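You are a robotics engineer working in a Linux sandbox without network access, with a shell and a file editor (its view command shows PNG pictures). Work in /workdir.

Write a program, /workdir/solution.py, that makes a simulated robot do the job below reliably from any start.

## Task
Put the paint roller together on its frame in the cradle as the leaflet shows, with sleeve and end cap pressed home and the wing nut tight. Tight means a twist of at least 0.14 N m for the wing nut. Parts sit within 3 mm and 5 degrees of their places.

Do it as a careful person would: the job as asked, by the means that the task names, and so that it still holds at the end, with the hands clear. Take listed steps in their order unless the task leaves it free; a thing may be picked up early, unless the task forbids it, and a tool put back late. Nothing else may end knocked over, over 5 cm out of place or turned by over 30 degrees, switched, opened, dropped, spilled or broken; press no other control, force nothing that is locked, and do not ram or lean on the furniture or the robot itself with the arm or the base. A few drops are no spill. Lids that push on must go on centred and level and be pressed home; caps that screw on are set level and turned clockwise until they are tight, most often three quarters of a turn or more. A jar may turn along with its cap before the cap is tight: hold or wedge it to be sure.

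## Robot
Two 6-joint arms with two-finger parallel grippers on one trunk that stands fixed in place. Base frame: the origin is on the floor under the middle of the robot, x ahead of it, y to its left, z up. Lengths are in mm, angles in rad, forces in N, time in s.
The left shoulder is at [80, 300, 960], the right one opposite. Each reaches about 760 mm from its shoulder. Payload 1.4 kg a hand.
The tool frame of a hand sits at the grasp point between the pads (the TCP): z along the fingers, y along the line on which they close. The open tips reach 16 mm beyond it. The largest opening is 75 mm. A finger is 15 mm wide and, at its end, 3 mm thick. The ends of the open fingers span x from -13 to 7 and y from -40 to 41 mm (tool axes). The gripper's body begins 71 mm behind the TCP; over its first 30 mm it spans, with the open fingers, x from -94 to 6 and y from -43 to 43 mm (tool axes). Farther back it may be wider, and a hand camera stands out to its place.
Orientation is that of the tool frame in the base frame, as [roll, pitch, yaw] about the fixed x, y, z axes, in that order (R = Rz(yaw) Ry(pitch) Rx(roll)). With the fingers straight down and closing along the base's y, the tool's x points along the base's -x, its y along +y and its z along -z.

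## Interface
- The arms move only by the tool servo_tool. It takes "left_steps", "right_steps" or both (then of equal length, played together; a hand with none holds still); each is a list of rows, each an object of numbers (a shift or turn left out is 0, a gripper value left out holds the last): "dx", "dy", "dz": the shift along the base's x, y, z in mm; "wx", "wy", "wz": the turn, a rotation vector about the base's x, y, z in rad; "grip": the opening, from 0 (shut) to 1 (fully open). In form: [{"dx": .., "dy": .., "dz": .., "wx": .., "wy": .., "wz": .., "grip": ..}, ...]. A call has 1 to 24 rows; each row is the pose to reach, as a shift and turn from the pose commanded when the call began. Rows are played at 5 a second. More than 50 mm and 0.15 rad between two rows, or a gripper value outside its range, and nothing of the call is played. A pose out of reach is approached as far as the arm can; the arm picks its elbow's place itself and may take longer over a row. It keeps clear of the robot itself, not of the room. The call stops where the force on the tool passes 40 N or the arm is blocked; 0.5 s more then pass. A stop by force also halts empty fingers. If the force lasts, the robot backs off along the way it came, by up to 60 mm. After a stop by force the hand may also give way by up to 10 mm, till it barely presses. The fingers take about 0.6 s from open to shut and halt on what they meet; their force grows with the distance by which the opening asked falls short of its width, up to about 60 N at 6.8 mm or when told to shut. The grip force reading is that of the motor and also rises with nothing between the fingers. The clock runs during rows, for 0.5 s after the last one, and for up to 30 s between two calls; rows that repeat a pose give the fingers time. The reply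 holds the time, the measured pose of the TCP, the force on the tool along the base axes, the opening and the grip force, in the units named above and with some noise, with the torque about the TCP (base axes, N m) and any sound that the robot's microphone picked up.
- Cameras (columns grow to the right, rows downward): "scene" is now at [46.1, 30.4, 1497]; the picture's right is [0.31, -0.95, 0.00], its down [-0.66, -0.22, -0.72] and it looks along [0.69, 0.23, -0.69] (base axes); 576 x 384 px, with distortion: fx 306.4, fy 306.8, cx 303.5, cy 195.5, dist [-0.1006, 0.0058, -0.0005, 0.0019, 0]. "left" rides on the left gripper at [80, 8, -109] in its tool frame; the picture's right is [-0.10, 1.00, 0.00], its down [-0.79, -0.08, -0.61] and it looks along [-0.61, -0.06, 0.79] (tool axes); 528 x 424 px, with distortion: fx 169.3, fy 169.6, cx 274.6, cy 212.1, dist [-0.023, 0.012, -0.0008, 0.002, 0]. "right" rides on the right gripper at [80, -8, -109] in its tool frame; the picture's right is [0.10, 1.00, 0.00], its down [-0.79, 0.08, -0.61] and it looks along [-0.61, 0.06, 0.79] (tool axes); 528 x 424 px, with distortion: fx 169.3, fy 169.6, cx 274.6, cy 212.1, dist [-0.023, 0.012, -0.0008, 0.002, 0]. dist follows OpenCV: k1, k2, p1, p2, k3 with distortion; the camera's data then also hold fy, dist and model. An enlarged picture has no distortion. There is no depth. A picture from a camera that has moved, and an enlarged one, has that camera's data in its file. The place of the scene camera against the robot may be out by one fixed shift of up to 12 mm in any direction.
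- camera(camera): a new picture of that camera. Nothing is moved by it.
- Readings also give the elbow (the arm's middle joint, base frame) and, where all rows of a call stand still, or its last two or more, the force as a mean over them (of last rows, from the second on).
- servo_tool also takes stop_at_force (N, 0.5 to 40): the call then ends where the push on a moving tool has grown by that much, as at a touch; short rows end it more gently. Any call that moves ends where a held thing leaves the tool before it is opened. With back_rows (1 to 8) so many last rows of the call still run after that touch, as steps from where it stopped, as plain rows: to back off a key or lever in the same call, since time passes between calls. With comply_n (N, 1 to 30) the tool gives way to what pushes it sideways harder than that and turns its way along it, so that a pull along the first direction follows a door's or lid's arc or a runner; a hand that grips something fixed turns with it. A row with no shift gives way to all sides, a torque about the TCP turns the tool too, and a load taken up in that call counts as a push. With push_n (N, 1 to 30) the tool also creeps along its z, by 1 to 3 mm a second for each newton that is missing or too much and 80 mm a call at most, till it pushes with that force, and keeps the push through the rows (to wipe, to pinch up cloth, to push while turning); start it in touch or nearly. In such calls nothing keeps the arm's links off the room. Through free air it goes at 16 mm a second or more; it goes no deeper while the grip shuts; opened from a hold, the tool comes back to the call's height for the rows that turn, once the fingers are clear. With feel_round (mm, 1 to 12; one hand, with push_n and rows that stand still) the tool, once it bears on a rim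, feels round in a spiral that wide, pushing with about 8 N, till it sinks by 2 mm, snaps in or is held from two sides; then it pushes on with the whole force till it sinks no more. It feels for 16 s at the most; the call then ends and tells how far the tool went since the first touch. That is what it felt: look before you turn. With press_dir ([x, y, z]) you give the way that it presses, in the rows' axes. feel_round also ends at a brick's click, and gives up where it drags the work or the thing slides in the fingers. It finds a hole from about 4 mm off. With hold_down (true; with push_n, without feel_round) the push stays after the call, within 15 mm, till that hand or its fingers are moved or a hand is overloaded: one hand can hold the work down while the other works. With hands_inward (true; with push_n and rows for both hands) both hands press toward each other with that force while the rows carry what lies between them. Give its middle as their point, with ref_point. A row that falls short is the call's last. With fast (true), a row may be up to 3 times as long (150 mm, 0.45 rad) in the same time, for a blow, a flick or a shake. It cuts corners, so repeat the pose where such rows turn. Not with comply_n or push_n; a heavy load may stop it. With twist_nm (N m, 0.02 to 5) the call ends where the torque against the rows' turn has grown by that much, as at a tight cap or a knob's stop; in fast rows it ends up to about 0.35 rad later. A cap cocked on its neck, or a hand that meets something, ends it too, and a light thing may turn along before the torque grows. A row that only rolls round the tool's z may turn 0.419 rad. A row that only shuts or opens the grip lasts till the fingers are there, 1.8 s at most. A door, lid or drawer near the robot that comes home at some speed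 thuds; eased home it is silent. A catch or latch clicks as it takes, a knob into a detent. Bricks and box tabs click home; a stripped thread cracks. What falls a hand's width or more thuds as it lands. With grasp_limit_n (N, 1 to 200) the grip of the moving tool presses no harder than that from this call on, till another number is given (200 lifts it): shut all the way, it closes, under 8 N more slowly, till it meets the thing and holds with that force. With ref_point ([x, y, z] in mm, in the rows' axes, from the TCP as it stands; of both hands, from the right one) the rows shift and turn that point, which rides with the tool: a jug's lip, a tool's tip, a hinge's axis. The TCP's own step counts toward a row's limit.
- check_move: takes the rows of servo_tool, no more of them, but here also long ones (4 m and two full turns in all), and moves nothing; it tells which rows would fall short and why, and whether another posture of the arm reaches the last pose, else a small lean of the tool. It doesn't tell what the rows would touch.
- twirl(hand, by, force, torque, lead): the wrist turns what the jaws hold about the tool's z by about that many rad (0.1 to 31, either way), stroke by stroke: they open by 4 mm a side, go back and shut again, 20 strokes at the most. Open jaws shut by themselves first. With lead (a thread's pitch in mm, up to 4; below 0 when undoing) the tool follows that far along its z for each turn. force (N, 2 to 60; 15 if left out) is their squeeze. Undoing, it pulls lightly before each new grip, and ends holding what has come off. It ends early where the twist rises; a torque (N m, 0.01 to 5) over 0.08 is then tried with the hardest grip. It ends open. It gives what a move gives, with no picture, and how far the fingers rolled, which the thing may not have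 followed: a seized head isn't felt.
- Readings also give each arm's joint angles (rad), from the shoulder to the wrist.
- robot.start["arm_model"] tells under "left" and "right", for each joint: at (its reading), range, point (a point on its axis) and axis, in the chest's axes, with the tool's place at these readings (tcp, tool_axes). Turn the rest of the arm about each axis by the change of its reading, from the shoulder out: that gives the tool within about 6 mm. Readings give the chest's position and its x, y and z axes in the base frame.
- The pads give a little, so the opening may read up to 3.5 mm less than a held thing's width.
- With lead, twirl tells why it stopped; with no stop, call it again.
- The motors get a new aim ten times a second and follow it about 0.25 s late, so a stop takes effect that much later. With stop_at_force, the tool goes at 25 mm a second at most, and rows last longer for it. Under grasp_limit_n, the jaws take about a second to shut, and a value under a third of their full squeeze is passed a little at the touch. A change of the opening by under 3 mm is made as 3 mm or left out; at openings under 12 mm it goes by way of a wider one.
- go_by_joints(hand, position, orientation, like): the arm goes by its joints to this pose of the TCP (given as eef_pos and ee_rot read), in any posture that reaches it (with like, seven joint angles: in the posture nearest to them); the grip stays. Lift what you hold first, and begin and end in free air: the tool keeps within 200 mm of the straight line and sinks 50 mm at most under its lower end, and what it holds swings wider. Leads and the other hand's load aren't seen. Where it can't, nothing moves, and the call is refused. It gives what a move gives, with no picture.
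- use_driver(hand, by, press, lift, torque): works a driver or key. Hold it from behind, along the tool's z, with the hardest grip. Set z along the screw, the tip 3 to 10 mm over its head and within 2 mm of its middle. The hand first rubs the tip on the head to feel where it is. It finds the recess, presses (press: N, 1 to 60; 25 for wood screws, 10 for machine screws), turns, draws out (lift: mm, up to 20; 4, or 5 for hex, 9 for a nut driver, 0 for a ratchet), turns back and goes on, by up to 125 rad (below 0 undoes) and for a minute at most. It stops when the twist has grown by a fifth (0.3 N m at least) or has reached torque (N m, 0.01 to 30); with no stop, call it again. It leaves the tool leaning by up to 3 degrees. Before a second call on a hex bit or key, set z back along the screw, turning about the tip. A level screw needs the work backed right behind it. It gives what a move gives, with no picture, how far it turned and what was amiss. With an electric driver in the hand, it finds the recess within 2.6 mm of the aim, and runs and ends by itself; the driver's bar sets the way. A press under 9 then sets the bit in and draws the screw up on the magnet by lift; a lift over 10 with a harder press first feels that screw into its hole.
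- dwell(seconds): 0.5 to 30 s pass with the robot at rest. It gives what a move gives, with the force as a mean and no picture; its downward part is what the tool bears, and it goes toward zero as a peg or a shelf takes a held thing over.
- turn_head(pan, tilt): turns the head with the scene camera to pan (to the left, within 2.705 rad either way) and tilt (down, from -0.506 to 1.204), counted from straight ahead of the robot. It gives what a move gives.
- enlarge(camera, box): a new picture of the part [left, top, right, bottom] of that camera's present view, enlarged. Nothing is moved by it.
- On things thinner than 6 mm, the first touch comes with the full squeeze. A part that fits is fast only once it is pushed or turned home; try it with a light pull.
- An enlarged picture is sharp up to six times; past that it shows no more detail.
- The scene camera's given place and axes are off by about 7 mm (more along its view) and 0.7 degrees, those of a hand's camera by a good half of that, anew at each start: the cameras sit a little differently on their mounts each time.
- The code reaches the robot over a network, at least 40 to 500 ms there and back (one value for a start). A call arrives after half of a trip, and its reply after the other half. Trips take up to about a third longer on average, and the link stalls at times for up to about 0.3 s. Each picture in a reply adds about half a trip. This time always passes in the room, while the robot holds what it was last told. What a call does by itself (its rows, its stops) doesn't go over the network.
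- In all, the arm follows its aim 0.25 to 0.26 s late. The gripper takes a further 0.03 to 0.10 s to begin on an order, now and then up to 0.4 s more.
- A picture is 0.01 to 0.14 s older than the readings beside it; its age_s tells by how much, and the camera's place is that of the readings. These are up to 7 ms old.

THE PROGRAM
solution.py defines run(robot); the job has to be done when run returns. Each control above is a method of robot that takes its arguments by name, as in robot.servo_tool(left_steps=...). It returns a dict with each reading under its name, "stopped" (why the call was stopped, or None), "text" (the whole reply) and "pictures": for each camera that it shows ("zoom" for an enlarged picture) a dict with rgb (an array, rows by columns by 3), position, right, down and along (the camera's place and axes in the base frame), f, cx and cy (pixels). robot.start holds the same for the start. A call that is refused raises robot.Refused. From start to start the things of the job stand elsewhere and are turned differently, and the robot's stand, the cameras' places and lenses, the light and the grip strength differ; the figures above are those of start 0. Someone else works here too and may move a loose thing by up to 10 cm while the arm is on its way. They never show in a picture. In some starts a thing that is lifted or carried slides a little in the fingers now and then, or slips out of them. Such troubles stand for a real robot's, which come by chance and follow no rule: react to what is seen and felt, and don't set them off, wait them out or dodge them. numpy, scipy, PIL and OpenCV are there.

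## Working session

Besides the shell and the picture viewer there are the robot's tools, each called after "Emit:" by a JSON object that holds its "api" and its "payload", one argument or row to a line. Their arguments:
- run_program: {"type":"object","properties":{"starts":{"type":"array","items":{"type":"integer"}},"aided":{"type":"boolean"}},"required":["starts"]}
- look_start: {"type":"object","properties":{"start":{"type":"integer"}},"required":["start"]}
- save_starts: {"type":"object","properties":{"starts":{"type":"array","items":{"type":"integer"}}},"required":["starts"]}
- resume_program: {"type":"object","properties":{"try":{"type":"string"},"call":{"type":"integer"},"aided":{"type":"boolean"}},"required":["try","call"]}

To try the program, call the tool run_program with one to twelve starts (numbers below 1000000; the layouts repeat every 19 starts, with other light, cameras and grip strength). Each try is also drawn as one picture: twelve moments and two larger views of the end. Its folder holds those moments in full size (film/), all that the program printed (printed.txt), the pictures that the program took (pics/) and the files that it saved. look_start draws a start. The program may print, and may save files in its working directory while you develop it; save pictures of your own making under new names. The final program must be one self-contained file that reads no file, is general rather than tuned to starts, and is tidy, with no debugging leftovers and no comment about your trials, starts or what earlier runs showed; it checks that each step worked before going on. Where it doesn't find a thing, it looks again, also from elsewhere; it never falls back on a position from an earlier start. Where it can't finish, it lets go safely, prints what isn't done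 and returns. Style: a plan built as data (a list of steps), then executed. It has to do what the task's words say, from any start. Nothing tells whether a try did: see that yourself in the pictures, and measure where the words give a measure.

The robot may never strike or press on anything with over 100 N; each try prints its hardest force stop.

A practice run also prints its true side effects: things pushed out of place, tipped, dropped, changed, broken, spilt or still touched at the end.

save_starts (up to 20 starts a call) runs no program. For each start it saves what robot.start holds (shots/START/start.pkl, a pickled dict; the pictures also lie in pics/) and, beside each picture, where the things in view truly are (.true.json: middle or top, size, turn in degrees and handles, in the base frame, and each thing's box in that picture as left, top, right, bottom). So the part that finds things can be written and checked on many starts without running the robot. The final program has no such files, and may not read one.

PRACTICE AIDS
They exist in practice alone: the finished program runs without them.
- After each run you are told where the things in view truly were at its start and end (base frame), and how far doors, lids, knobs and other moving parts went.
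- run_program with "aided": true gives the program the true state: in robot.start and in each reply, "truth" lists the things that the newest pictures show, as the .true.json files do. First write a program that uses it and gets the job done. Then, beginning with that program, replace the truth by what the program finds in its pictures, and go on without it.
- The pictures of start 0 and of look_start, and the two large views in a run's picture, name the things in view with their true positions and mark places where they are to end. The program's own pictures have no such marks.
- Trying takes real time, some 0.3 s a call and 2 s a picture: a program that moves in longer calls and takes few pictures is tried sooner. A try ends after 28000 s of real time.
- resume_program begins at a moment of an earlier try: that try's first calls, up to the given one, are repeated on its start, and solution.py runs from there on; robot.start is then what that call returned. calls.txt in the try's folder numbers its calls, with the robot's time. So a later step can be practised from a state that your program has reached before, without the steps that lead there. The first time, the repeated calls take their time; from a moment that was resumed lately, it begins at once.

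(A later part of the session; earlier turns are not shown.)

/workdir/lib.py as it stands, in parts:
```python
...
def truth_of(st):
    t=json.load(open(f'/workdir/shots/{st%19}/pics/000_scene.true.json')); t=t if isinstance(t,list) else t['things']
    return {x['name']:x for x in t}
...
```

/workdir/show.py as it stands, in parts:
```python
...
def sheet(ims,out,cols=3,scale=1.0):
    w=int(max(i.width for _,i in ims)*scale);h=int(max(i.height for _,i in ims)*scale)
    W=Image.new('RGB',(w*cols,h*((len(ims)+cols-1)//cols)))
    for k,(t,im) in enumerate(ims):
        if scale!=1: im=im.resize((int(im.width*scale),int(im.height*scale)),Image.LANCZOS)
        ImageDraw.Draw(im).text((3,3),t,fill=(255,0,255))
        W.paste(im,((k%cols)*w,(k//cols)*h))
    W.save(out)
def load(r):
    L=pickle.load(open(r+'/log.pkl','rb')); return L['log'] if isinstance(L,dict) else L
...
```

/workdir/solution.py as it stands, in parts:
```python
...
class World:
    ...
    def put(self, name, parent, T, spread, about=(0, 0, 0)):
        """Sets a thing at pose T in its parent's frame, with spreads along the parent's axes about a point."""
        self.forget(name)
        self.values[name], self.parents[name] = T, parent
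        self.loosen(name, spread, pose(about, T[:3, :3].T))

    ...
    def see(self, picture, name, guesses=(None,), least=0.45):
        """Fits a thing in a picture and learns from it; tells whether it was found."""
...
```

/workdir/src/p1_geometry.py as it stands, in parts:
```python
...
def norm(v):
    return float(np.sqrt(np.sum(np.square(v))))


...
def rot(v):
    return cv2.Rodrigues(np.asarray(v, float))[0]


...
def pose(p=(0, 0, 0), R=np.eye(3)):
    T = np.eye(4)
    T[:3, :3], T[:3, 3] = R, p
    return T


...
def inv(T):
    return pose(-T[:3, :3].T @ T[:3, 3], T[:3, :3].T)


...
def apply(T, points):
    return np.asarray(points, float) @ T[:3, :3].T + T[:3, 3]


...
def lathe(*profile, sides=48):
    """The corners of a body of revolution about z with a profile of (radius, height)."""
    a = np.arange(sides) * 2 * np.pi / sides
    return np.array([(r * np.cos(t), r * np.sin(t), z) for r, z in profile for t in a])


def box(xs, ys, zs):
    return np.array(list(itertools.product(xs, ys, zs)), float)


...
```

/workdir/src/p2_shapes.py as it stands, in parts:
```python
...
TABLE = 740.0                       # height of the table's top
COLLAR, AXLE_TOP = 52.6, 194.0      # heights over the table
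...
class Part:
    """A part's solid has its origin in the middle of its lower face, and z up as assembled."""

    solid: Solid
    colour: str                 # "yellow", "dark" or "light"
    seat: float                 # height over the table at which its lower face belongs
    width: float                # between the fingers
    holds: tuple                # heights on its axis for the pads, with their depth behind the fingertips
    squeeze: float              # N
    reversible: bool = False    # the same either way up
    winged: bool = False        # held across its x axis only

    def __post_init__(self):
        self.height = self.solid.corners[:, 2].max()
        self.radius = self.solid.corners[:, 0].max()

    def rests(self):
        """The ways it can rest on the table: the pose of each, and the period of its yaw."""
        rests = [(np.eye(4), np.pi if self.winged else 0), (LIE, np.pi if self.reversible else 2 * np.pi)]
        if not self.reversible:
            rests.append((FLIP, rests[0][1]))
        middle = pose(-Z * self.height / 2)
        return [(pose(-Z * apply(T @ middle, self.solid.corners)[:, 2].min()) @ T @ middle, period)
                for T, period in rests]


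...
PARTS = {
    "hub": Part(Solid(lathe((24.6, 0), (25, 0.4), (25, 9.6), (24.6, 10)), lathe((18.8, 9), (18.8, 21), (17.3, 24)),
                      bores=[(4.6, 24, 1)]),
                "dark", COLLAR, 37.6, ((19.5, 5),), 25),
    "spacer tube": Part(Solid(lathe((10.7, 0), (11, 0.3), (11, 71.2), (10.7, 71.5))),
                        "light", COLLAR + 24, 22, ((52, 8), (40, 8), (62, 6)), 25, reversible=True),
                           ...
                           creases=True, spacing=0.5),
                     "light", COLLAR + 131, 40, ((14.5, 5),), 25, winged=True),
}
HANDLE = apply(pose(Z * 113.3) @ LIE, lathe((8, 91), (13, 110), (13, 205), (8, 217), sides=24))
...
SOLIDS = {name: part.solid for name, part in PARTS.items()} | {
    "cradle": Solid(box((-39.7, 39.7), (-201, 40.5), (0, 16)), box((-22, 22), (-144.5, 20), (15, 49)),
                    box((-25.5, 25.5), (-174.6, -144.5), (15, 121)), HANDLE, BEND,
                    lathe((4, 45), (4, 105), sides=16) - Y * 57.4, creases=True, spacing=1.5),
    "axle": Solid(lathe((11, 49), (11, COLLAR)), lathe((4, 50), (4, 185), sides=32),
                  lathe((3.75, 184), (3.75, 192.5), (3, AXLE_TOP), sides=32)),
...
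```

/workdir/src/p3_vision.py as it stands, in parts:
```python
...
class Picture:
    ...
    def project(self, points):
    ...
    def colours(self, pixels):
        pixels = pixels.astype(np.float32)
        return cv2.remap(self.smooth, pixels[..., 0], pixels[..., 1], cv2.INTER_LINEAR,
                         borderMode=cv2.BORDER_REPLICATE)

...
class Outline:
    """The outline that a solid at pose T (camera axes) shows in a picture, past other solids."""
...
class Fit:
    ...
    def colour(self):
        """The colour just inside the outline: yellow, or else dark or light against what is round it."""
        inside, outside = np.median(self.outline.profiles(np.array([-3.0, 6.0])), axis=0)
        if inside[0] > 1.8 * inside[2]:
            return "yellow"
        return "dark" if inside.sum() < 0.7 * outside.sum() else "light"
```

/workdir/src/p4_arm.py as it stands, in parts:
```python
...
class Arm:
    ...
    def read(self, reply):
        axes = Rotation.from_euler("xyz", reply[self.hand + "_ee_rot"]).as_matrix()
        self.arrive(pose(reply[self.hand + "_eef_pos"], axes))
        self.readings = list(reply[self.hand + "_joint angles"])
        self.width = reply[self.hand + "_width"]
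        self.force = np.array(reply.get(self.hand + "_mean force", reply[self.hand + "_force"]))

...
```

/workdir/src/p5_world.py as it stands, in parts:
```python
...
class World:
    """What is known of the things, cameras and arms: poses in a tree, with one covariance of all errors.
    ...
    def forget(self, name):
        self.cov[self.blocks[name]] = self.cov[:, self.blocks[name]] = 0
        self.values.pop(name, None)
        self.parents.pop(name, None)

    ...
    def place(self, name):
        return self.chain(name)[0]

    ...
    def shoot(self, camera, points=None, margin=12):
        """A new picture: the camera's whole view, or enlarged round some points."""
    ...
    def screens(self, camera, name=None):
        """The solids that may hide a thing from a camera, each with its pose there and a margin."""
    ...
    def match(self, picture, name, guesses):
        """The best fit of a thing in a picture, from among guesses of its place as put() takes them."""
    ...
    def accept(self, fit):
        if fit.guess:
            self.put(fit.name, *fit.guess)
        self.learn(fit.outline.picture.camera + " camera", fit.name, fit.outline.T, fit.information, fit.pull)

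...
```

```bash
cd /workdir; cat x2.py | cut -c1-400; cat show.py; cat t6.py; cat t8.py; ls runs/010_start0 runs/010_start0/pics | head -60
```

```text
TR={(0.318, 0.761): {'roller hub': [463.0, -45.0, 752.0], 'spacer tube': [452.0, 207.0, 776.0], 'brass bush': [500.0, -109.0, 744.0], 'roller sleeve': [603.0, 357.0, 768.0], 'roller end cap': [505.0, 101.0, 753.0], 'wing nut': [597.0, -27.0, 749.0], 'roller frame': [660.0, -7.0, 846.0]}, (0.25, 1.126): {'roller hub': [501.0, 89.0, 752.0], 'spacer tube': [515.0, 360.0, 776.0], 'brass bush': [498.0,
def run(robot):
    w=World(robot); arms=w.arms; k=min(TR,key=lambda k:norm(np.array(k)-robot.start['head pan, tilt'])); tr=dict(TR[k]); rng=np.random.default_rng(3)
    for h,y in (('left',1),('right',-1)):
        a=arms[h]; T=a.tool(a.q)
        a.follow([a.solve(pose((T[0,3],T[1,3],1000),lean(0,20*DEG))),a.solve(pose((230,y*320,1010),lean(0,20*DEG)))]); a.synchronise()
    c=np.array(tr['roller frame'])+[0,100,0]; c[2]=740; C=apply(pose(c),np.vstack([SOLIDS['cradle'].corners,SOLIDS['axle'].corners]))
    for h,y in (('left',1),('right',-1)):
        a=arms[h]; home=a.q; n=0
        robot.tag='own '+h; w.shoot(h,apply(w.place(h),box((0,5),(-40,40),(-25,16))))
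        while n<26:
            az=rng.uniform(-1.1,1.1); d=rng.uniform(30,260); p=np.r_[c[:2]+[0,-50]-d*np.array([np.cos(az),np.sin(az)]),rng.uniform(880,1080)]
            T=pose(p,lean(az+rng.uniform(-.35,.35),rng.uniform(0,70)*DEG,rng.uniform(-.5,.5))); q=a.solve(T)
            if a.leeway(q)<.1 or q[2]<.45: continue
            px=w.lenses[h].project(apply(inv(T@w.mounts[h]),C))
            if not w.lenses[h].contains(px,15).all() or px[:,1].max()>260: continue
            ok=True
            for qq in np.linspace(a.q,q,15):
                P=apply(a.tool(qq),np.vstack([PALM.corners,gripper(75).corners]))
                ok&=P[:,2].min()>845 and np.all((P[:,2]>965)|(P[:,0]<c[0]-60)) and P[:,0].max()<c[0]+70 and P[:,1].max()<c[1]+440 and np.all((P[:,1]>c[1]-370)|(P[:,2]>980)) and (y*P[:,1]).min()>-200
            if not ok: continue
            robot.tag='move'; a.follow([q],rest=2); robot.tag='cradle '+h; w.shoot(h,C,25); n+=1
        T=a.tool(a.q); a.follow([a.solve(pose((c[0]-200,y*120,1080),lean(-y*.3,50*DEG))),home])
import sys,pickle,re,glob
from PIL import Image, ImageDraw
def sheet(ims,out,cols=3,scale=1.0):
    w=int(max(i.width for _,i in ims)*scale);h=int(max(i.height for _,i in ims)*scale)
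    W=Image.new('RGB',(w*cols,h*((len(ims)+cols-1)//cols)))
    for k,(t,im) in enumerate(ims):
        if scale!=1: im=im.resize((int(im.width*scale),int(im.height*scale)),Image.LANCZOS)
        ImageDraw.Draw(im).text((3,3),t,fill=(255,0,255))
        W.paste(im,((k%cols)*w,(k//cols)*h))
    W.save(out)
def load(r):
    L=pickle.load(open(r+'/log.pkl','rb')); return L['log'] if isinstance(L,dict) else L
if __name__=='__main__':
    ims=[(f"{r.split('start')[-1]}: {e['n']} {e['tag']}",Image.fromarray(list(e['pictures'].values())[0]['rgb'])) for r in sorted(glob.glob(sys.argv[1])) for e in load(r) if e['pictures'] and re.fullmatch(sys.argv[2],e['tag'])]
    a=sys.argv[6] if len(sys.argv)>6 else ':'
    ims=eval('ims[%s]'%a)
    sheet(ims,sys.argv[3],int(sys.argv[4]),float(sys.argv[5]))
exec(open('lib.py').read())
ims=[]
_m=World.match
def match(s,pic,name,g):
    t=time.time(); f=_m(s,pic,name,g); ims.append((str(st),drawfit(f))); print(f'{name[:4]} {f.support:.2f}/{f.surprise:.0f}',end='  '); return f
World.match=match
for st in eval(sys.argv[1]):
    D=pickle.load(open(f'runs/010_start{st}/log.pkl','rb')); w=World(Still(D['start'])); c=np.array(truth_of(st)['roller frame']['centre'])+[0,100,0]; print('\nstart',st); t0=time.time()
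    for e in D['log']:
        if not e['pictures']:
            for a in w.arms.values(): a.read(e)
            continue
        pic=picof(e)
        if pic.camera in HANDS: w.arms[pic.camera].arrive(pic.reported@inv(w.mounts[pic.camera])); w.age()
        if e['tag']=='wide': w.put('scene camera',None,pic.reported,[10]*3+[.012]*3)
        if e['tag']=='cradle':
            w.see(pic,'cradle',[(None,pose((c[0]+8,c[1]-8,TABLE),rot(Z*.04)),[15,15,0,0,0,.08],(0,-80,0))]); w.put('axle','cradle',np.eye(4),[.5,.5,.2,.008,.008,0],(0,0,50)); w.see(pic,'axle')
        if e['tag'].startswith('own'): w.see(pic,pic.camera)
        if e['tag'].startswith('axle'):
            if pic.f[0]<600: w.see(pic,'cradle')
            w.see(pic,'axle')
    print('\n',w.place('cradle')[:3,3]-[c[0],c[1],740],'axle',offset(np.eye(4),w.values['axle'])*[1,1,1,57,57,57],'off',w.values['left offset']/DEG,w.values['right offset']/DEG,round(time.time()-t0))
sheet(ims[:24],'v/m1.png',6,.55)
exec(open('lib.py').read())
_m=World.match; R=[]
def match(s,pic,name,g):
    f=_m(s,pic,name,g)
    if name=='cradle':
        T=f.outline.T; T0=T@inv(nudge(f.nudge)); tcp=apply(inv(s.values[pic.camera+' camera']),[0,0,0])
        R.append((f.support,f.surprise,norm(apply(T0@inv(T),tcp)-tcp),norm(f.nudge[3:])/DEG))
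    return f
World.match=match
for st in (1,14):
    D=pickle.load(open(f'runs/011_start{st}/log.pkl','rb')); w=World(Still(D['start'])); c=np.array(truth_of(st)['roller frame']['centre'])+[0,100,0]
    w.put('cradle',None,pose((c[0],c[1],740)),[5,5,0,0,0,.01]); R.clear()
    for e in D['log']:
        if not e['pictures']:
            for h,a in w.arms.items(): a.read(e)
            continue
        pic=picof(e); h=pic.camera; w.arms[h].arrive(pic.reported@inv(w.mounts[h])); w.age()
        w.see(pic,h if e['tag'].startswith('own') else 'cradle')
    for k,n in enumerate(('support','surprise','mm','deg')):
        if k: print(st,n,' '.join(f'{r[k]:.1f}' if k>1 else f'{r[k]:.0f}' for r in R))
    print(min(r[0] for r in R))
    for h in HANDS: print(h,'base',offset(np.eye(4),w.values[h+' base'])*[1,1,1,57,57,57],'off',w.values[h+' offset']/DEG,'sag',w.values[h+' sag']/DEG,'tool',offset(np.eye(4),w.values[h])*[1,1,1,57,57,57])
runs/010_start0:
calls.txt
film
film.png
log.pkl
pics
printed.txt
solution.py

runs/010_start0/pics:
000_left.json
000_left.png
000_right.json
000_right.png
000_scene.json
000_scene.png
007_scene.json
007_scene.png
008_zoom.json
008_zoom.png
009_zoom.json
009_zoom.png
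010_zoom.json
010_zoom.png
011_zoom.json
011_zoom.png
012_zoom.json
012_zoom.png
013_zoom.json
013_zoom.png
014_zoom.json
014_zoom.png
015_zoom.json
015_zoom.png
017_zoom.json
017_zoom.png
018_zoom.json
018_zoom.png
021_zoom.json
021_zoom.png
022_zoom.json
022_zoom.png
024_zoom.json
024_zoom.png
025_zoom.json
025_zoom.png
030_zoom.json
030_zoom.png
032_zoom.json
032_zoom.png
034_zoom.json
034_zoom.png
035_zoom.json
035_zoom.png
```

View /workdir/start0/pics/000_scene.png

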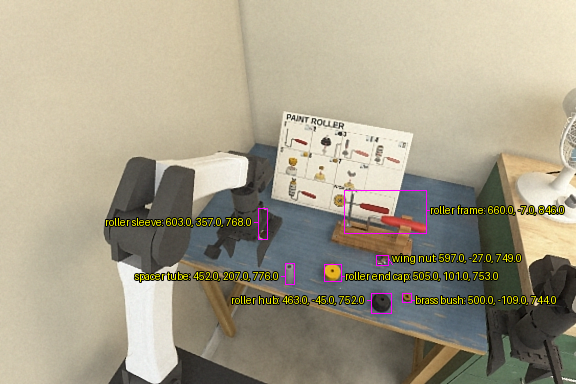

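```bash
cd /workdir && python3 show.py 'runs/010_*' 'table' v/m1.png 3 0.9 && tail -n +2 x1.py | cut -c1-260; python3 - <<'E'
import json
t=json.load(open('shots/0/pics/000_scene.true.json')); t=t if isinstance(t,list) else t['things']
for x in t: print(x)
E
```

```text
def run(robot):
    arms={h:Arm(robot,h) for h in HANDS}; k=min(TR,key=lambda k:norm(np.array(k)-robot.start['head pan, tilt'])); tr=dict(TR[k])
    for h,y in (('left',1),('right',-1)):
        a=arms[h]; T=a.tool(a.q)
        a.follow([a.solve(pose((T[0,3],T[1,3],1000),lean(0,20*DEG))),a.solve(pose((250,y*350,1010),lean(y*.25,20*DEG)))]); a.synchronise()
    robot.turn_head(pan=0.0,tilt=0.92)
    robot.tag='wide'; d=robot.camera(camera='scene')['pictures']['scene']; pic=Picture('scene',d)
    for t in robot.log[-1].get('truth',[]):
        if t['name'] in ('roller hub','spacer tube','roller sleeve','roller end cap','brass bush','wing nut'): tr[t['name']]=t['centre']
    c=np.array(tr['roller frame'])+[0,100,0]
    def zoom(P,hx,cam='scene',pic=pic,C=pic.reported):
        u=pic.project(apply(inv(C),P)); hy=hx*pic.size[1]/pic.size[0]; u=np.clip(u,[hx,hy],pic.size-[hx,hy])
        robot.enlarge(camera=cam,box=[int(u[0]-hx),int(u[1]-hy),int(u[0]+hx),int(u[1]+hy)])
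    robot.tag='table'; zoom([c[0]-20,c[1]+40,740],180)
    robot.tag='tile'
    for y in(260,-180): zoom([c[0]-40,c[1]+y,740],108)
    robot.tag='cradle'; zoom([c[0],c[1]-85,820],57)
    for n,t in tr.items():
        if n!='roller frame': robot.tag=n; zoom(t,48)
    for h,y in (('left',1),('right',-1)):
        a=arms[h]; home=a.q; p=Picture(h,robot.start['pictures'][h]); M=inv(Arm(robot,h).tool(Arm(robot,h).q))@p.reported
        az=np.arctan2(c[1]-y*300,c[0]-60); d=np.array([np.cos(az),np.sin(az),0])
        for k,(back,z,tilt,w) in enumerate(((130,1020,35,75),(30,975,58,40))):
            q=a.solve(pose(np.r_[c[:2],z]-back*d,lean(az,tilt*DEG)))
            if a.leeway(q)<.05: q=a.solve(pose(np.r_[c[:2],z]-(back+80)*d,lean(az,(tilt+5)*DEG)))
            if a.leeway(q)<.05: continue
            a.follow([q],width=w,rest=3); C=a.tool(a.q)@M
            robot.tag=f'own {h}'; zoom(a.tool(a.q)[:3,3],70,h,p,C)
            robot.tag=f'axle {h}'; zoom([c[0],c[1]-30,840] if k==0 else [c[0],c[1],915],110 if k==0 else 44,h,p,C)
        a.follow([a.solve(pose(np.r_[c[:2],1040]-170*d,lean(az,50*DEG))),home])
{'name': 'roller hub', 'centre': [463.0, -45.0, 752.0], 'size': [50.0, 48.0, 24.0], 'yaw': -159.0, 'tilt': 0, 'foot_top_z': [740.0, 764.0], 'box': [371, 293, 391, 313]}
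{'name': 'spacer tube', 'centre': [452.0, 207.0, 776.0], 'size': [22.0, 21.0, 72.0], 'yaw': 96.0, 'tilt': 0, 'foot_top_z': [740.0, 811.0], 'box': [285, 263, 294, 284]}
{'name': 'brass bush', 'centre': [500.0, -109.0, 744.0], 'size': [22.0, 21.0, 9.0], 'yaw': 44.0, 'tilt': 0, 'foot_top_z': [740.0, 749.0], 'box': [402, 293, 411, 302]}
{'name': 'roller sleeve', 'centre': [603.0, 357.0, 768.0], 'size': [56.0, 56.0, 100.0], 'yaw': 129.0, 'tilt': 90, 'foot_top_z': [740.0, 796.0], 'box': [258, 208, 267, 239]}
{'name': 'roller end cap', 'centre': [505.0, 101.0, 753.0], 'size': [46.0, 44.0, 26.0], 'yaw': -31.0, 'tilt': 0, 'foot_top_z': [740.0, 766.0], 'box': [324, 264, 341, 281]}
{'name': 'wing nut', 'centre': [597.0, -27.0, 749.0], 'size': [40.0, 17.0, 21.0], 'yaw': 149.0, 'tilt': 90, 'foot_top_z': [740.0, 757.0], 'box': [376, 255, 388, 265]}
{'name': 'paint stirring stick', 'centre': [548.0, -590.0, 912.0], 'size': [240.0, 20.0, 5.0], 'yaw': -93.0, 'tilt': 0, 'foot_top_z': [910.0, 915.0]}
{'name': 'roller frame', 'centre': [660.0, -7.0, 846.0], 'size': [226.0, 27.0, 176.0], 'yaw': -90.0, 'tilt': 0, 'foot_top_z': [758.0, 934.0], 'box': [344, 190, 426, 233]}
```

View /workdir/v/m1.png

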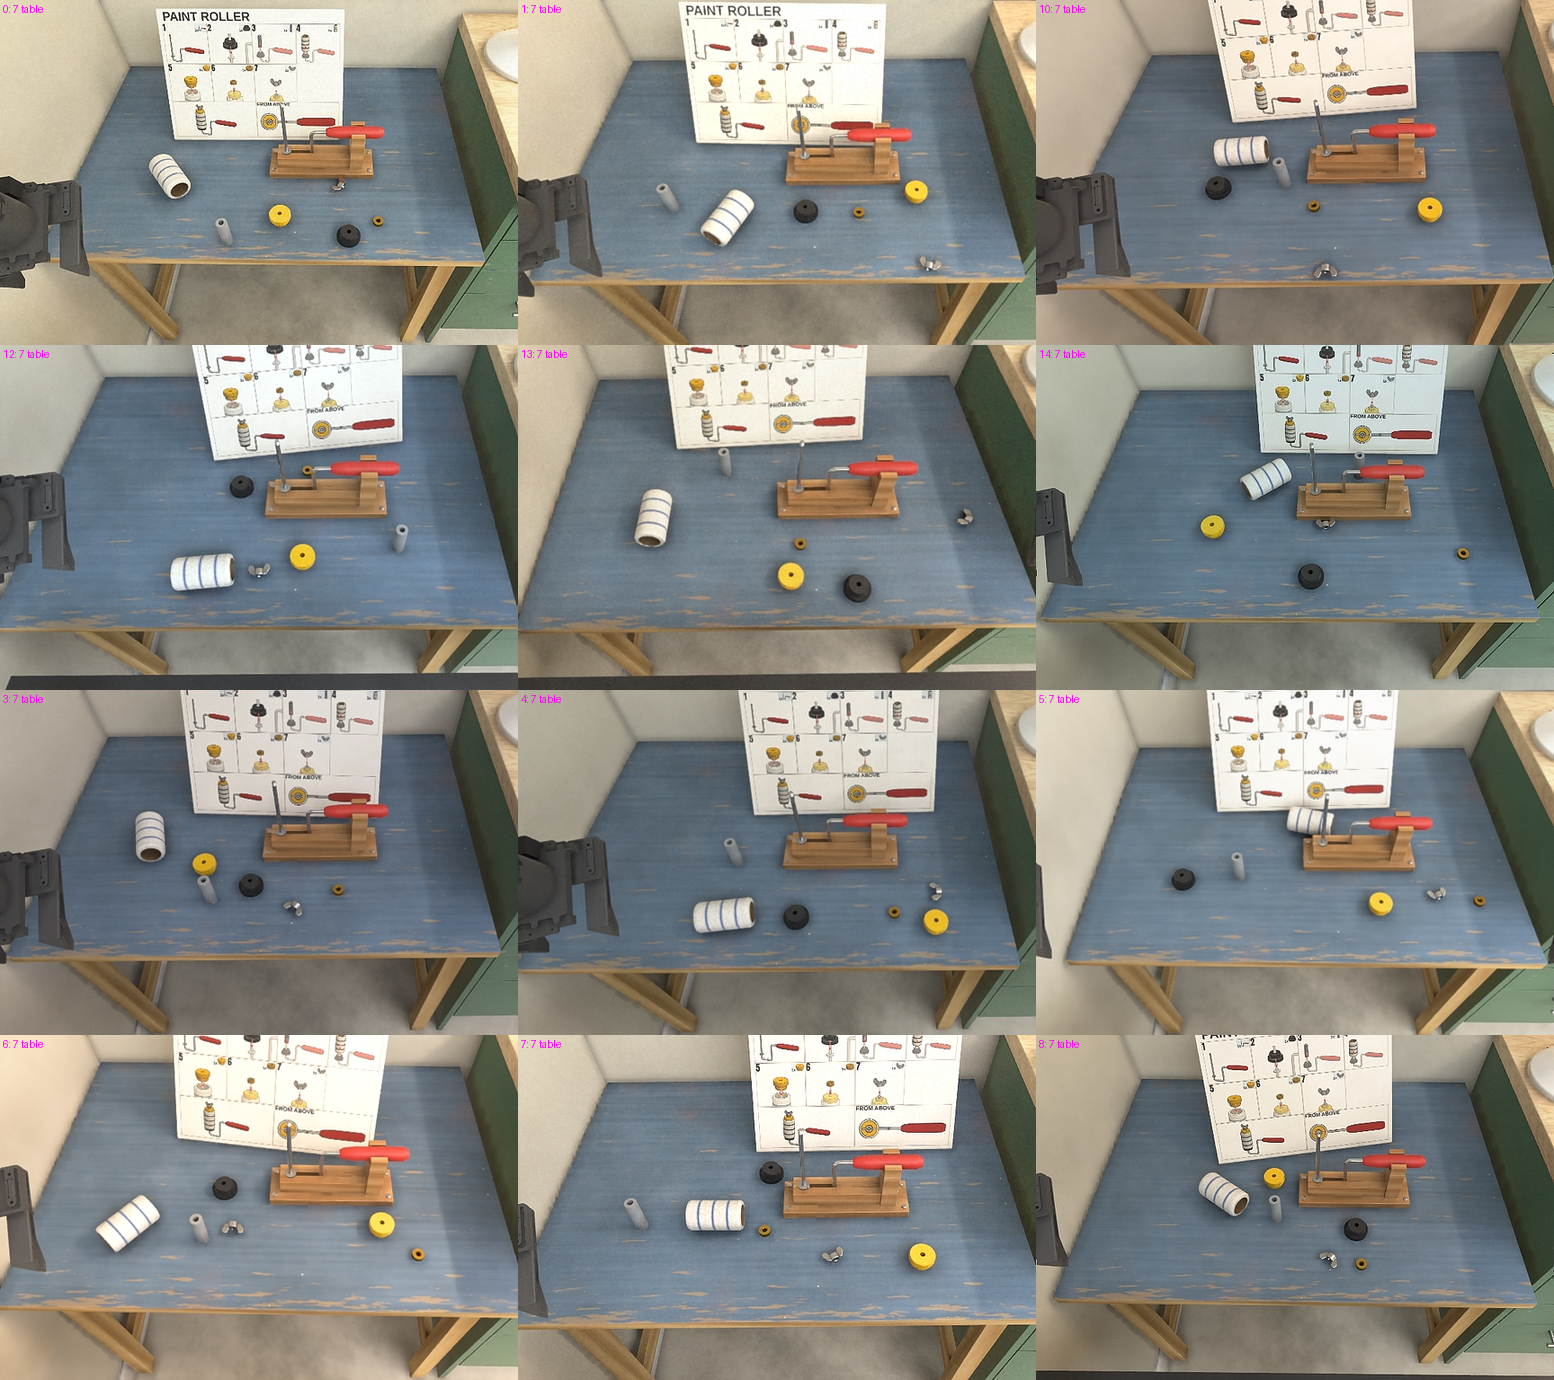

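```bash
cd /workdir && cat > src/p6_survey.py <<'E'


# --------------------------------------------------------------------------------------- survey

ON_TABLE = [0.3, 0.003, 0.003]      # spreads of the height and the lean of a thing that rests on the table


def blobs(mask):
    """The pixels of each patch of a mask, the largest first."""
    count, labels, stats, _ = cv2.connectedComponentsWithStats(mask.astype(np.uint8))
    return [np.argwhere(labels == i)[:, ::-1] for i in 1 + np.argsort(-stats[1:, cv2.CC_STAT_AREA])[:40]]


def cast(world, picture, pixels, height):
    """Where the rays through some pixels meet a level plane."""
    K = np.array([[picture.f[0], 0, picture.c[0]], [0, picture.f[1], picture.c[1]], Z])
    flat = cv2.undistortPoints(np.array(pixels, float).reshape(-1, 1, 2), K, picture.dist)[:, 0]
    T = world.place(picture.camera + " camera")
    rays = np.c_[flat, np.ones(len(flat))] @ T[:3, :3].T
    return T[:3, 3] + rays * (height - T[2, 3]) / np.minimum(rays[:, 2:], -0.05)


def shadow(picture, T, pieces, margin=0):
    """The mask of the pixels that convex pieces at pose T (camera axes) cover."""
    mask = np.zeros(picture.size[::-1], np.uint8)
    for piece in pieces:
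        points = apply(T, piece)
        if points[:, 2].max() > 0:
            hull = cv2.convexHull(picture.project(points).round().astype(np.int32))
            cv2.fillConvexPoly(mask, hull, 1)
    return cv2.dilate(mask, np.ones((2 * margin + 1,) * 2, np.uint8)) > 0


def find_cradle(world, picture):
    """Fits the cradle, which the frame's red handle gives away, and the axle."""
    red, green, blue = picture.smooth.transpose(2, 0, 1)
    middle = HANDLE.mean(0)
    for blob in blobs(red > 1.9 * np.maximum(green, blue) + 10)[:4]:
        points = cast(world, picture, blob, TABLE + middle[2])
        centre = points.mean(0)
        along = np.linalg.eigh(np.cov(points[:, :2].T) + np.eye(2))[1][:, 1]
        places = [pose(centre, rot(Z * np.arctan2(-way * along[0], way * along[1]))) @ pose(-middle) for way in (1, -1)]
        guesses = [(None, T, [12, 12, 0, 0, 0, 0.08], middle) for T in places]
        zoom = world.shoot("scene", np.vstack([apply(T, SOLIDS["cradle"].corners) for T in places]))
        if world.see(zoom, "cradle", guesses):
            world.put("axle", "cradle", np.eye(4), [0.5, 0.5, 0.2, 0.008, 0.008, 0], Z * COLLAR)
            zoom = world.shoot("scene", apply(world.place("axle"), np.vstack([SOLIDS["cradle"].corners, Z * AXLE_TOP])))
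            return world.see(zoom, "cradle") and world.see(zoom, "axle")
    return False


def tint(colours):
    logs = np.log(colours + 8)
    return logs - logs.mean(-1, keepdims=True)


def find_table(world, picture):
    """The table's extent, from the patch that has the colour of the top round the cradle."""
    ring = apply(world.place("cradle"), lathe((120, 0), (170, 0)) - Y * 80)
    pixels = picture.project(apply(inv(world.place("scene camera")), ring))
    top = np.median(tint(picture.colours(pixels[None])[0]), axis=0)
    alike = np.linalg.norm(tint(picture.smooth) - top, axis=2) < 0.5 * norm(top)
    points = cast(world, picture, blobs(cv2.morphologyEx(alike.astype(np.uint8), cv2.MORPH_OPEN, np.ones((5, 5))))[0], TABLE)
    world.table = np.percentile(points[:, :2], [0.1, 99.9], axis=0)


def find_leaflet(world, picture):
    """Fits the leaflet's board, which stands somewhere behind the cradle."""
    xs = np.arange(world.place("cradle")[0, 3] + 60, world.table[1, 0] - 100, 50)
    ys = np.arange(world.table[0, 1] + 210, world.table[1, 1] - 190, 50)
    return world.see(picture, "leaflet", [(None, pose((x, y, TABLE)), [22, 22, 0, 0, 0.01, 0.12]) for x in xs for y in ys])


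def oddities(world, picture, dismissed):
    """The patches of a picture that are on the table and aren't its top or anything known."""
    back = inv(world.place(picture.camera + " camera"))
    top = box(*world.table.T, [TABLE])
    free = shadow(picture, back, [np.linspace(top[:2], top[2:], 9).reshape(-1, 3)])
    for solid, T, _ in world.screens(picture.camera):
        free &= ~shadow(picture, T, solid.pieces, 2)
    if not free.any():
        return []
    plain = np.where(free[..., None], picture.rgb, np.median(picture.rgb[free], axis=0)).astype(np.uint8)
    ground = cv2.medianBlur(plain, 61).astype(np.float32)
    lighter = np.log((picture.smooth.sum(2) + 24) / (ground.sum(2) + 24))
    odd = np.linalg.norm(tint(picture.smooth) - tint(ground), axis=2) + 0.4 * np.maximum(lighter, -lighter - 0.3) > 0.13
    for points in dismissed:
        free &= ~shadow(picture, back, [points], 2)
    odd = cv2.morphologyEx((odd & free).astype(np.uint8), cv2.MORPH_CLOSE, np.ones((2, 2)))
    return blobs(cv2.morphologyEx(odd, cv2.MORPH_OPEN, cv2.getStructuringElement(cv2.MORPH_ELLIPSE, (5, 5))))


def resting(name, where, spread):
    """Guesses of how a part rests on the table, with its middle on the ray that where(height) follows."""
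    part, guesses = PARTS[name], []
    for T, period in part.rests():
        middle = apply(T, Z * part.height / 2)
        spot = where(TABLE + middle[2]) - middle
        for yaw in np.arange(0, period, np.pi / 8) if period else [0]:
            guesses.append((None, pose(spot, rot(Z * yaw)) @ T, [spread, spread, *ON_TABLE, 0.15 * (period > 0)],
                            Z * part.height / 2))
    return guesses


def identify(world, picture, blob, names):
    """Takes a close look at a patch, and keeps the one of these parts that fits it best."""
    def where(height):
        return cast(world, picture, blob.mean(0), height)[0]

    points = cast(world, picture, blob, TABLE)
    size = norm(np.ptp(points, axis=0))
    zoom = world.shoot(picture.camera, where(TABLE + 15) + box(*[(-45, 45)] * 2, [0]))
    fits = []
    for name in names:
        if size < 3.5 * norm(np.ptp(SOLIDS[name].corners, axis=0)):
            fit = world.match(zoom, name, resting(name, where, 4 + 0.06 * size))
            world.forget(name)
            if fit is not None and fit.merit > 0.4 and fit.colour() in PARTS[name].colours:
                fits.append(fit)
    if fits:
        world.accept(max(fits, key=lambda fit: fit.merit))
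    return bool(fits)


def find_parts(world, picture, names, patience=5):
    """Searches a picture of the table for those of these parts whose place isn't known."""
    dismissed = []
    while len(dismissed) < patience and (missing := [name for name in names if name not in world.values]):
        patches = oddities(world, picture, dismissed)
        if not patches:
            break
        if not identify(world, picture, patches[0], missing):
            dismissed.append(cast(world, picture, patches[0], TABLE))
    return all(name in world.values for name in names)
E
python3 - <<'E'
import re
s=open('src/p2_shapes.py').read()
s=s.replace('''colour: str                 # "yellow", "dark" or "light"''','''colours: str                # how it may look: "yellow", "dark" or "light"''')
s=s.replace('''"light", COLLAR + 131''','''"light or dark", COLLAR + 131''')
open('src/p2_shapes.py','w').write(s)
E
cat > t9.py <<'E'
exec(open('lib.py').read())
ims=[]
class Replay:
    def __init__(s,D): s.start=D['start']; s.log=[e for e in D['log'] if e['pictures'] and e['args'].get('camera')=='scene']; s.n=0
    def turn_head(s,**k): pass
    def camera(s,camera): return s.log[0]
    def enlarge(s,camera,box):
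        s.n+=1
        e=min(s.log[1:],key=lambda e:norm(np.array(e['args']['box'])-box)); return e
for st in eval(sys.argv[1]):
    D=pickle.load(open(f'runs/010_start{st}/log.pkl','rb')); R=Replay(D); w=World(R); tr=truth_of(st); t0=time.time()
    for e in D['log']:
        if e['pictures']: break
        for a in w.arms.values(): a.read(e)
    pic=w.turn_head(0,.92); ok=find_cradle(w,pic); c=np.array(tr['roller frame']['centre'])+[0,100,0]
    find_table(w,pic); t1=time.time(); lf=find_leaflet(w,pic); t2=time.time()
    print(st,ok,(w.place('cradle')[:2,3]-c[:2]).round(),(w.table-c[:2]).round().ravel(),lf,(w.place('leaflet')[:2,3]-c[:2]).round() if lf else 0,f'{t1-t0:.1f} {t2-t1:.1f}')
    pic=w.shoot('scene',box(*w.table.T,[TABLE]),0)
    im=pic.rgb.copy()
    B=oddities(w,pic,[])
    for b in B: im[b[:,1],b[:,0]]=im[b[:,1],b[:,0]]//2+[127,0,127]
    im=Image.fromarray(im); d=ImageDraw.Draw(im)
    for i,b in enumerate(B): d.text(tuple(b.max(0)),str(i),fill=(255,255,0))
    if lf:
        for u,v in Outline(pic,SOLIDS['leaflet'],inv(w.place('scene camera'))@w.place('leaflet'),[]).pixels: d.point((u,v),fill=(255,0,0))
    ims.append((str(st),im))
sheet(ims,'v/m1.png',3,.9)
E
python3 t9.py '(0,1,3,4,5,6,7,8,10,12,13,14)'
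```

```text
0 True [ 8. -2.] [ 1443. -1613.  1526. -1540.] False 0 0.5 0.0
1 True [-3. 11.] [  77. -849. 1662. 1268.] True [73. 56.] 0.5 6.3
3 True [17. 14.] [497. -82. 697.  81.] False 0 0.5 0.0
4 True [-7.  9.] [-253. -400.  365.  503.] True [107. -71.] 0.5 0.5
5 True [ -5. -17.] [ 148. -433.  318. -360.] False 0 0.5 0.0
6 True [  8. -11.] [ 324. -748.  390. -683.] False 0 0.4 0.0
7 True [ 3. -1.] [-150. -308.   50.   50.] False 0 0.4 0.0
8 True [ 5. -3.] [-69. -84. -41. -39.] False 0 0.5 0.0
10 True [-3.  2.] [-169. -415.  384.   54.] True [ 177. -179.] 0.4 0.2
12 True [2. 5.] [-245. -410.  387.  502.] True [138. -35.] 0.4 0.6
13 True [2. 1.] [-246. -412.  380.  492.] True [155.  58.] 0.5 0.6
14 True [ 2. 12.] [-245. -408.  380.  501.] True [154. -60.] 0.5 0.6
```

View /workdir/v/m1.png

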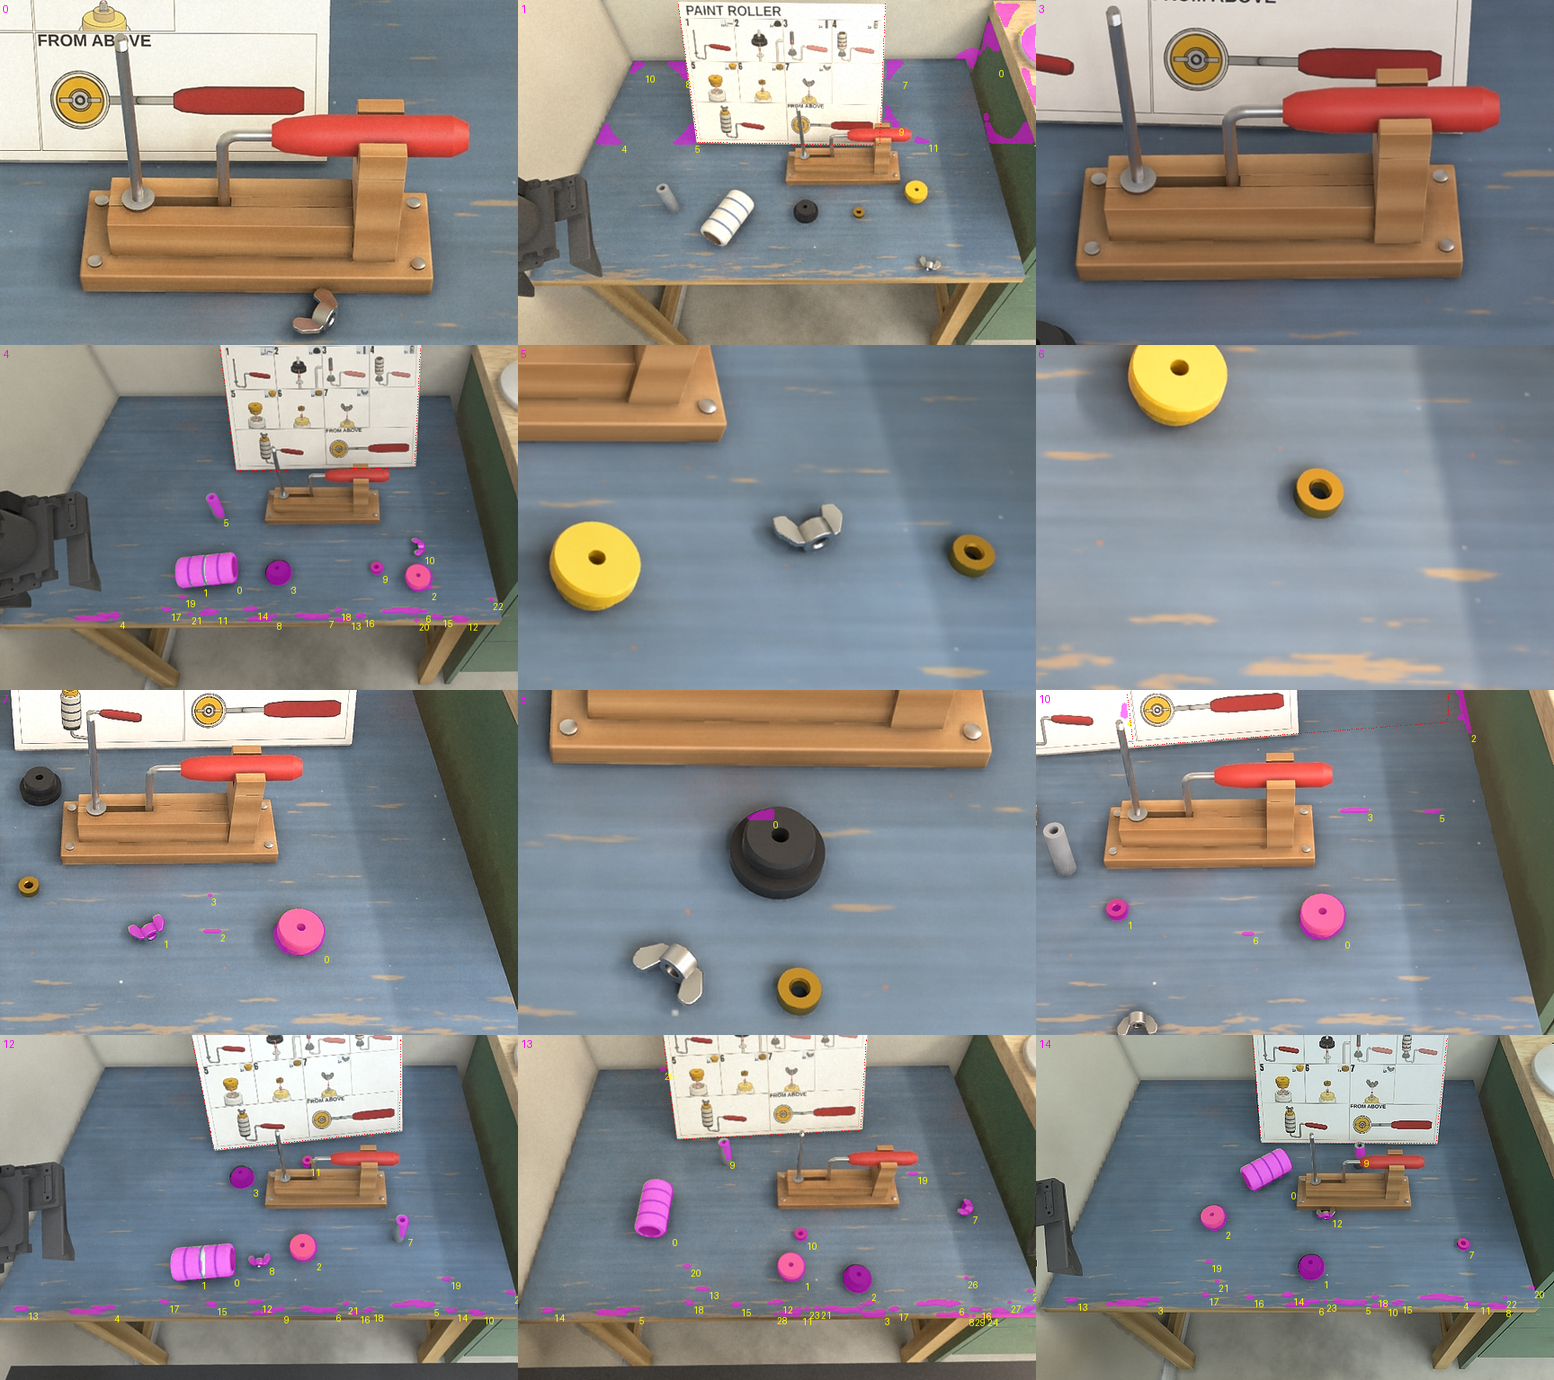

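```bash
cd /workdir && python3 - <<'E'
s=open('src/p6_survey.py').read()
a=s.index('def blobs'); b=s.index('def cast')
s=s[:a]+'''def blobs(mask):
    """The pixels of each patch of a mask, the stoutest first."""
    count, labels = cv2.connectedComponents(mask.astype(np.uint8))
    depth = cv2.distanceTransform(mask.astype(np.uint8), cv2.DIST_L2, 3)
    bulk = np.bincount(labels.ravel(), depth.ravel() ** 3) / np.bincount(labels.ravel()) ** 0.5
    return [np.argwhere(labels == i)[:, ::-1] for i in 1 + np.argsort(-bulk[1:])[:10]]


def opened(mask, size=5):
    """A mask without its thin streaks and with its cracks filled."""
    disc = cv2.getStructuringElement(cv2.MORPH_ELLIPSE, (size, size))
    return cv2.morphologyEx(cv2.morphologyEx(mask.astype(np.uint8), cv2.MORPH_OPEN, disc), cv2.MORPH_CLOSE, disc)


'''+s[b:]
a=s.index('def find_table'); b=s.index('def find_leaflet')
s=s[:a]+'''def find_table(world, picture):
    """The table's extent, from the patch that is as blue as the top round the cradle."""
    ring = apply(world.place("cradle"), lathe((130, 0), (170, 0)) - Y * 80)
    pixels = picture.project(apply(inv(world.place("scene camera")), ring))
    top = np.percentile(tint(picture.colours(pixels[None])) @ (Z - X), 75)
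    points = cast(world, picture, blobs(opened(tint(picture.smooth) @ (Z - X) > top - 0.27))[0], TABLE)
    world.table = np.percentile(points[:, :2], [0.1, 99.9], axis=0)


'''+s[b:]
s=s.replace('''    odd = cv2.morphologyEx((odd & free).astype(np.uint8), cv2.MORPH_CLOSE, np.ones((2, 2)))
    return blobs(cv2.morphologyEx(odd, cv2.MORPH_OPEN, cv2.getStructuringElement(cv2.MORPH_ELLIPSE, (5, 5))))
''','''    return blobs(opened(odd & free))
''')
open('src/p6_survey.py','w').write(s)
E
python3 t9.py '(0,1,3,4,5,6,7,8,10,12,13,14)'
```

```text
0 True [12. -5.] [-399. -901.  396.  565.] True [92. 75.] 0.5 1.0
1 True [-3. 15.] [-365. -813.  394.  599.] True [73. 61.] 0.5 0.9
3 True [19. 14.] [-347. -841.  406.  564.] True [110.  15.] 0.5 0.9
4 True [-7. 14.] [-256. -408.  371.  507.] True [107. -64.] 0.5 0.6
5 True [ -3. -21.] [-380. -718.  378.  479.] True [141.  18.] 0.5 0.8
6 True [ 14. -15.] [-324. -743.  675.  584.] True [121.  33.] 0.4 1.8
7 True [ 5. -1.] [-345. -718.  382.  613.] True [ 146. -102.] 0.4 0.9
8 True [ 5. -3.] [-482. -273. -374.  350.] False 0 0.5 0.0
10 True [-0.  3.] [-339. -807.  808.  495.] True [154.  25.] 0.4 2.1
12 True [ 1. 11.] [-246. -413.  393.  543.] True [137. -28.] 0.4 0.6
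13 True [2. 4.] [-271. -688.  732.  497.] True [154.  61.] 0.5 1.6
14 True [ 2. 16.] [-323. -779.  387.  662.] True [154. -55.] 0.4 0.9
```

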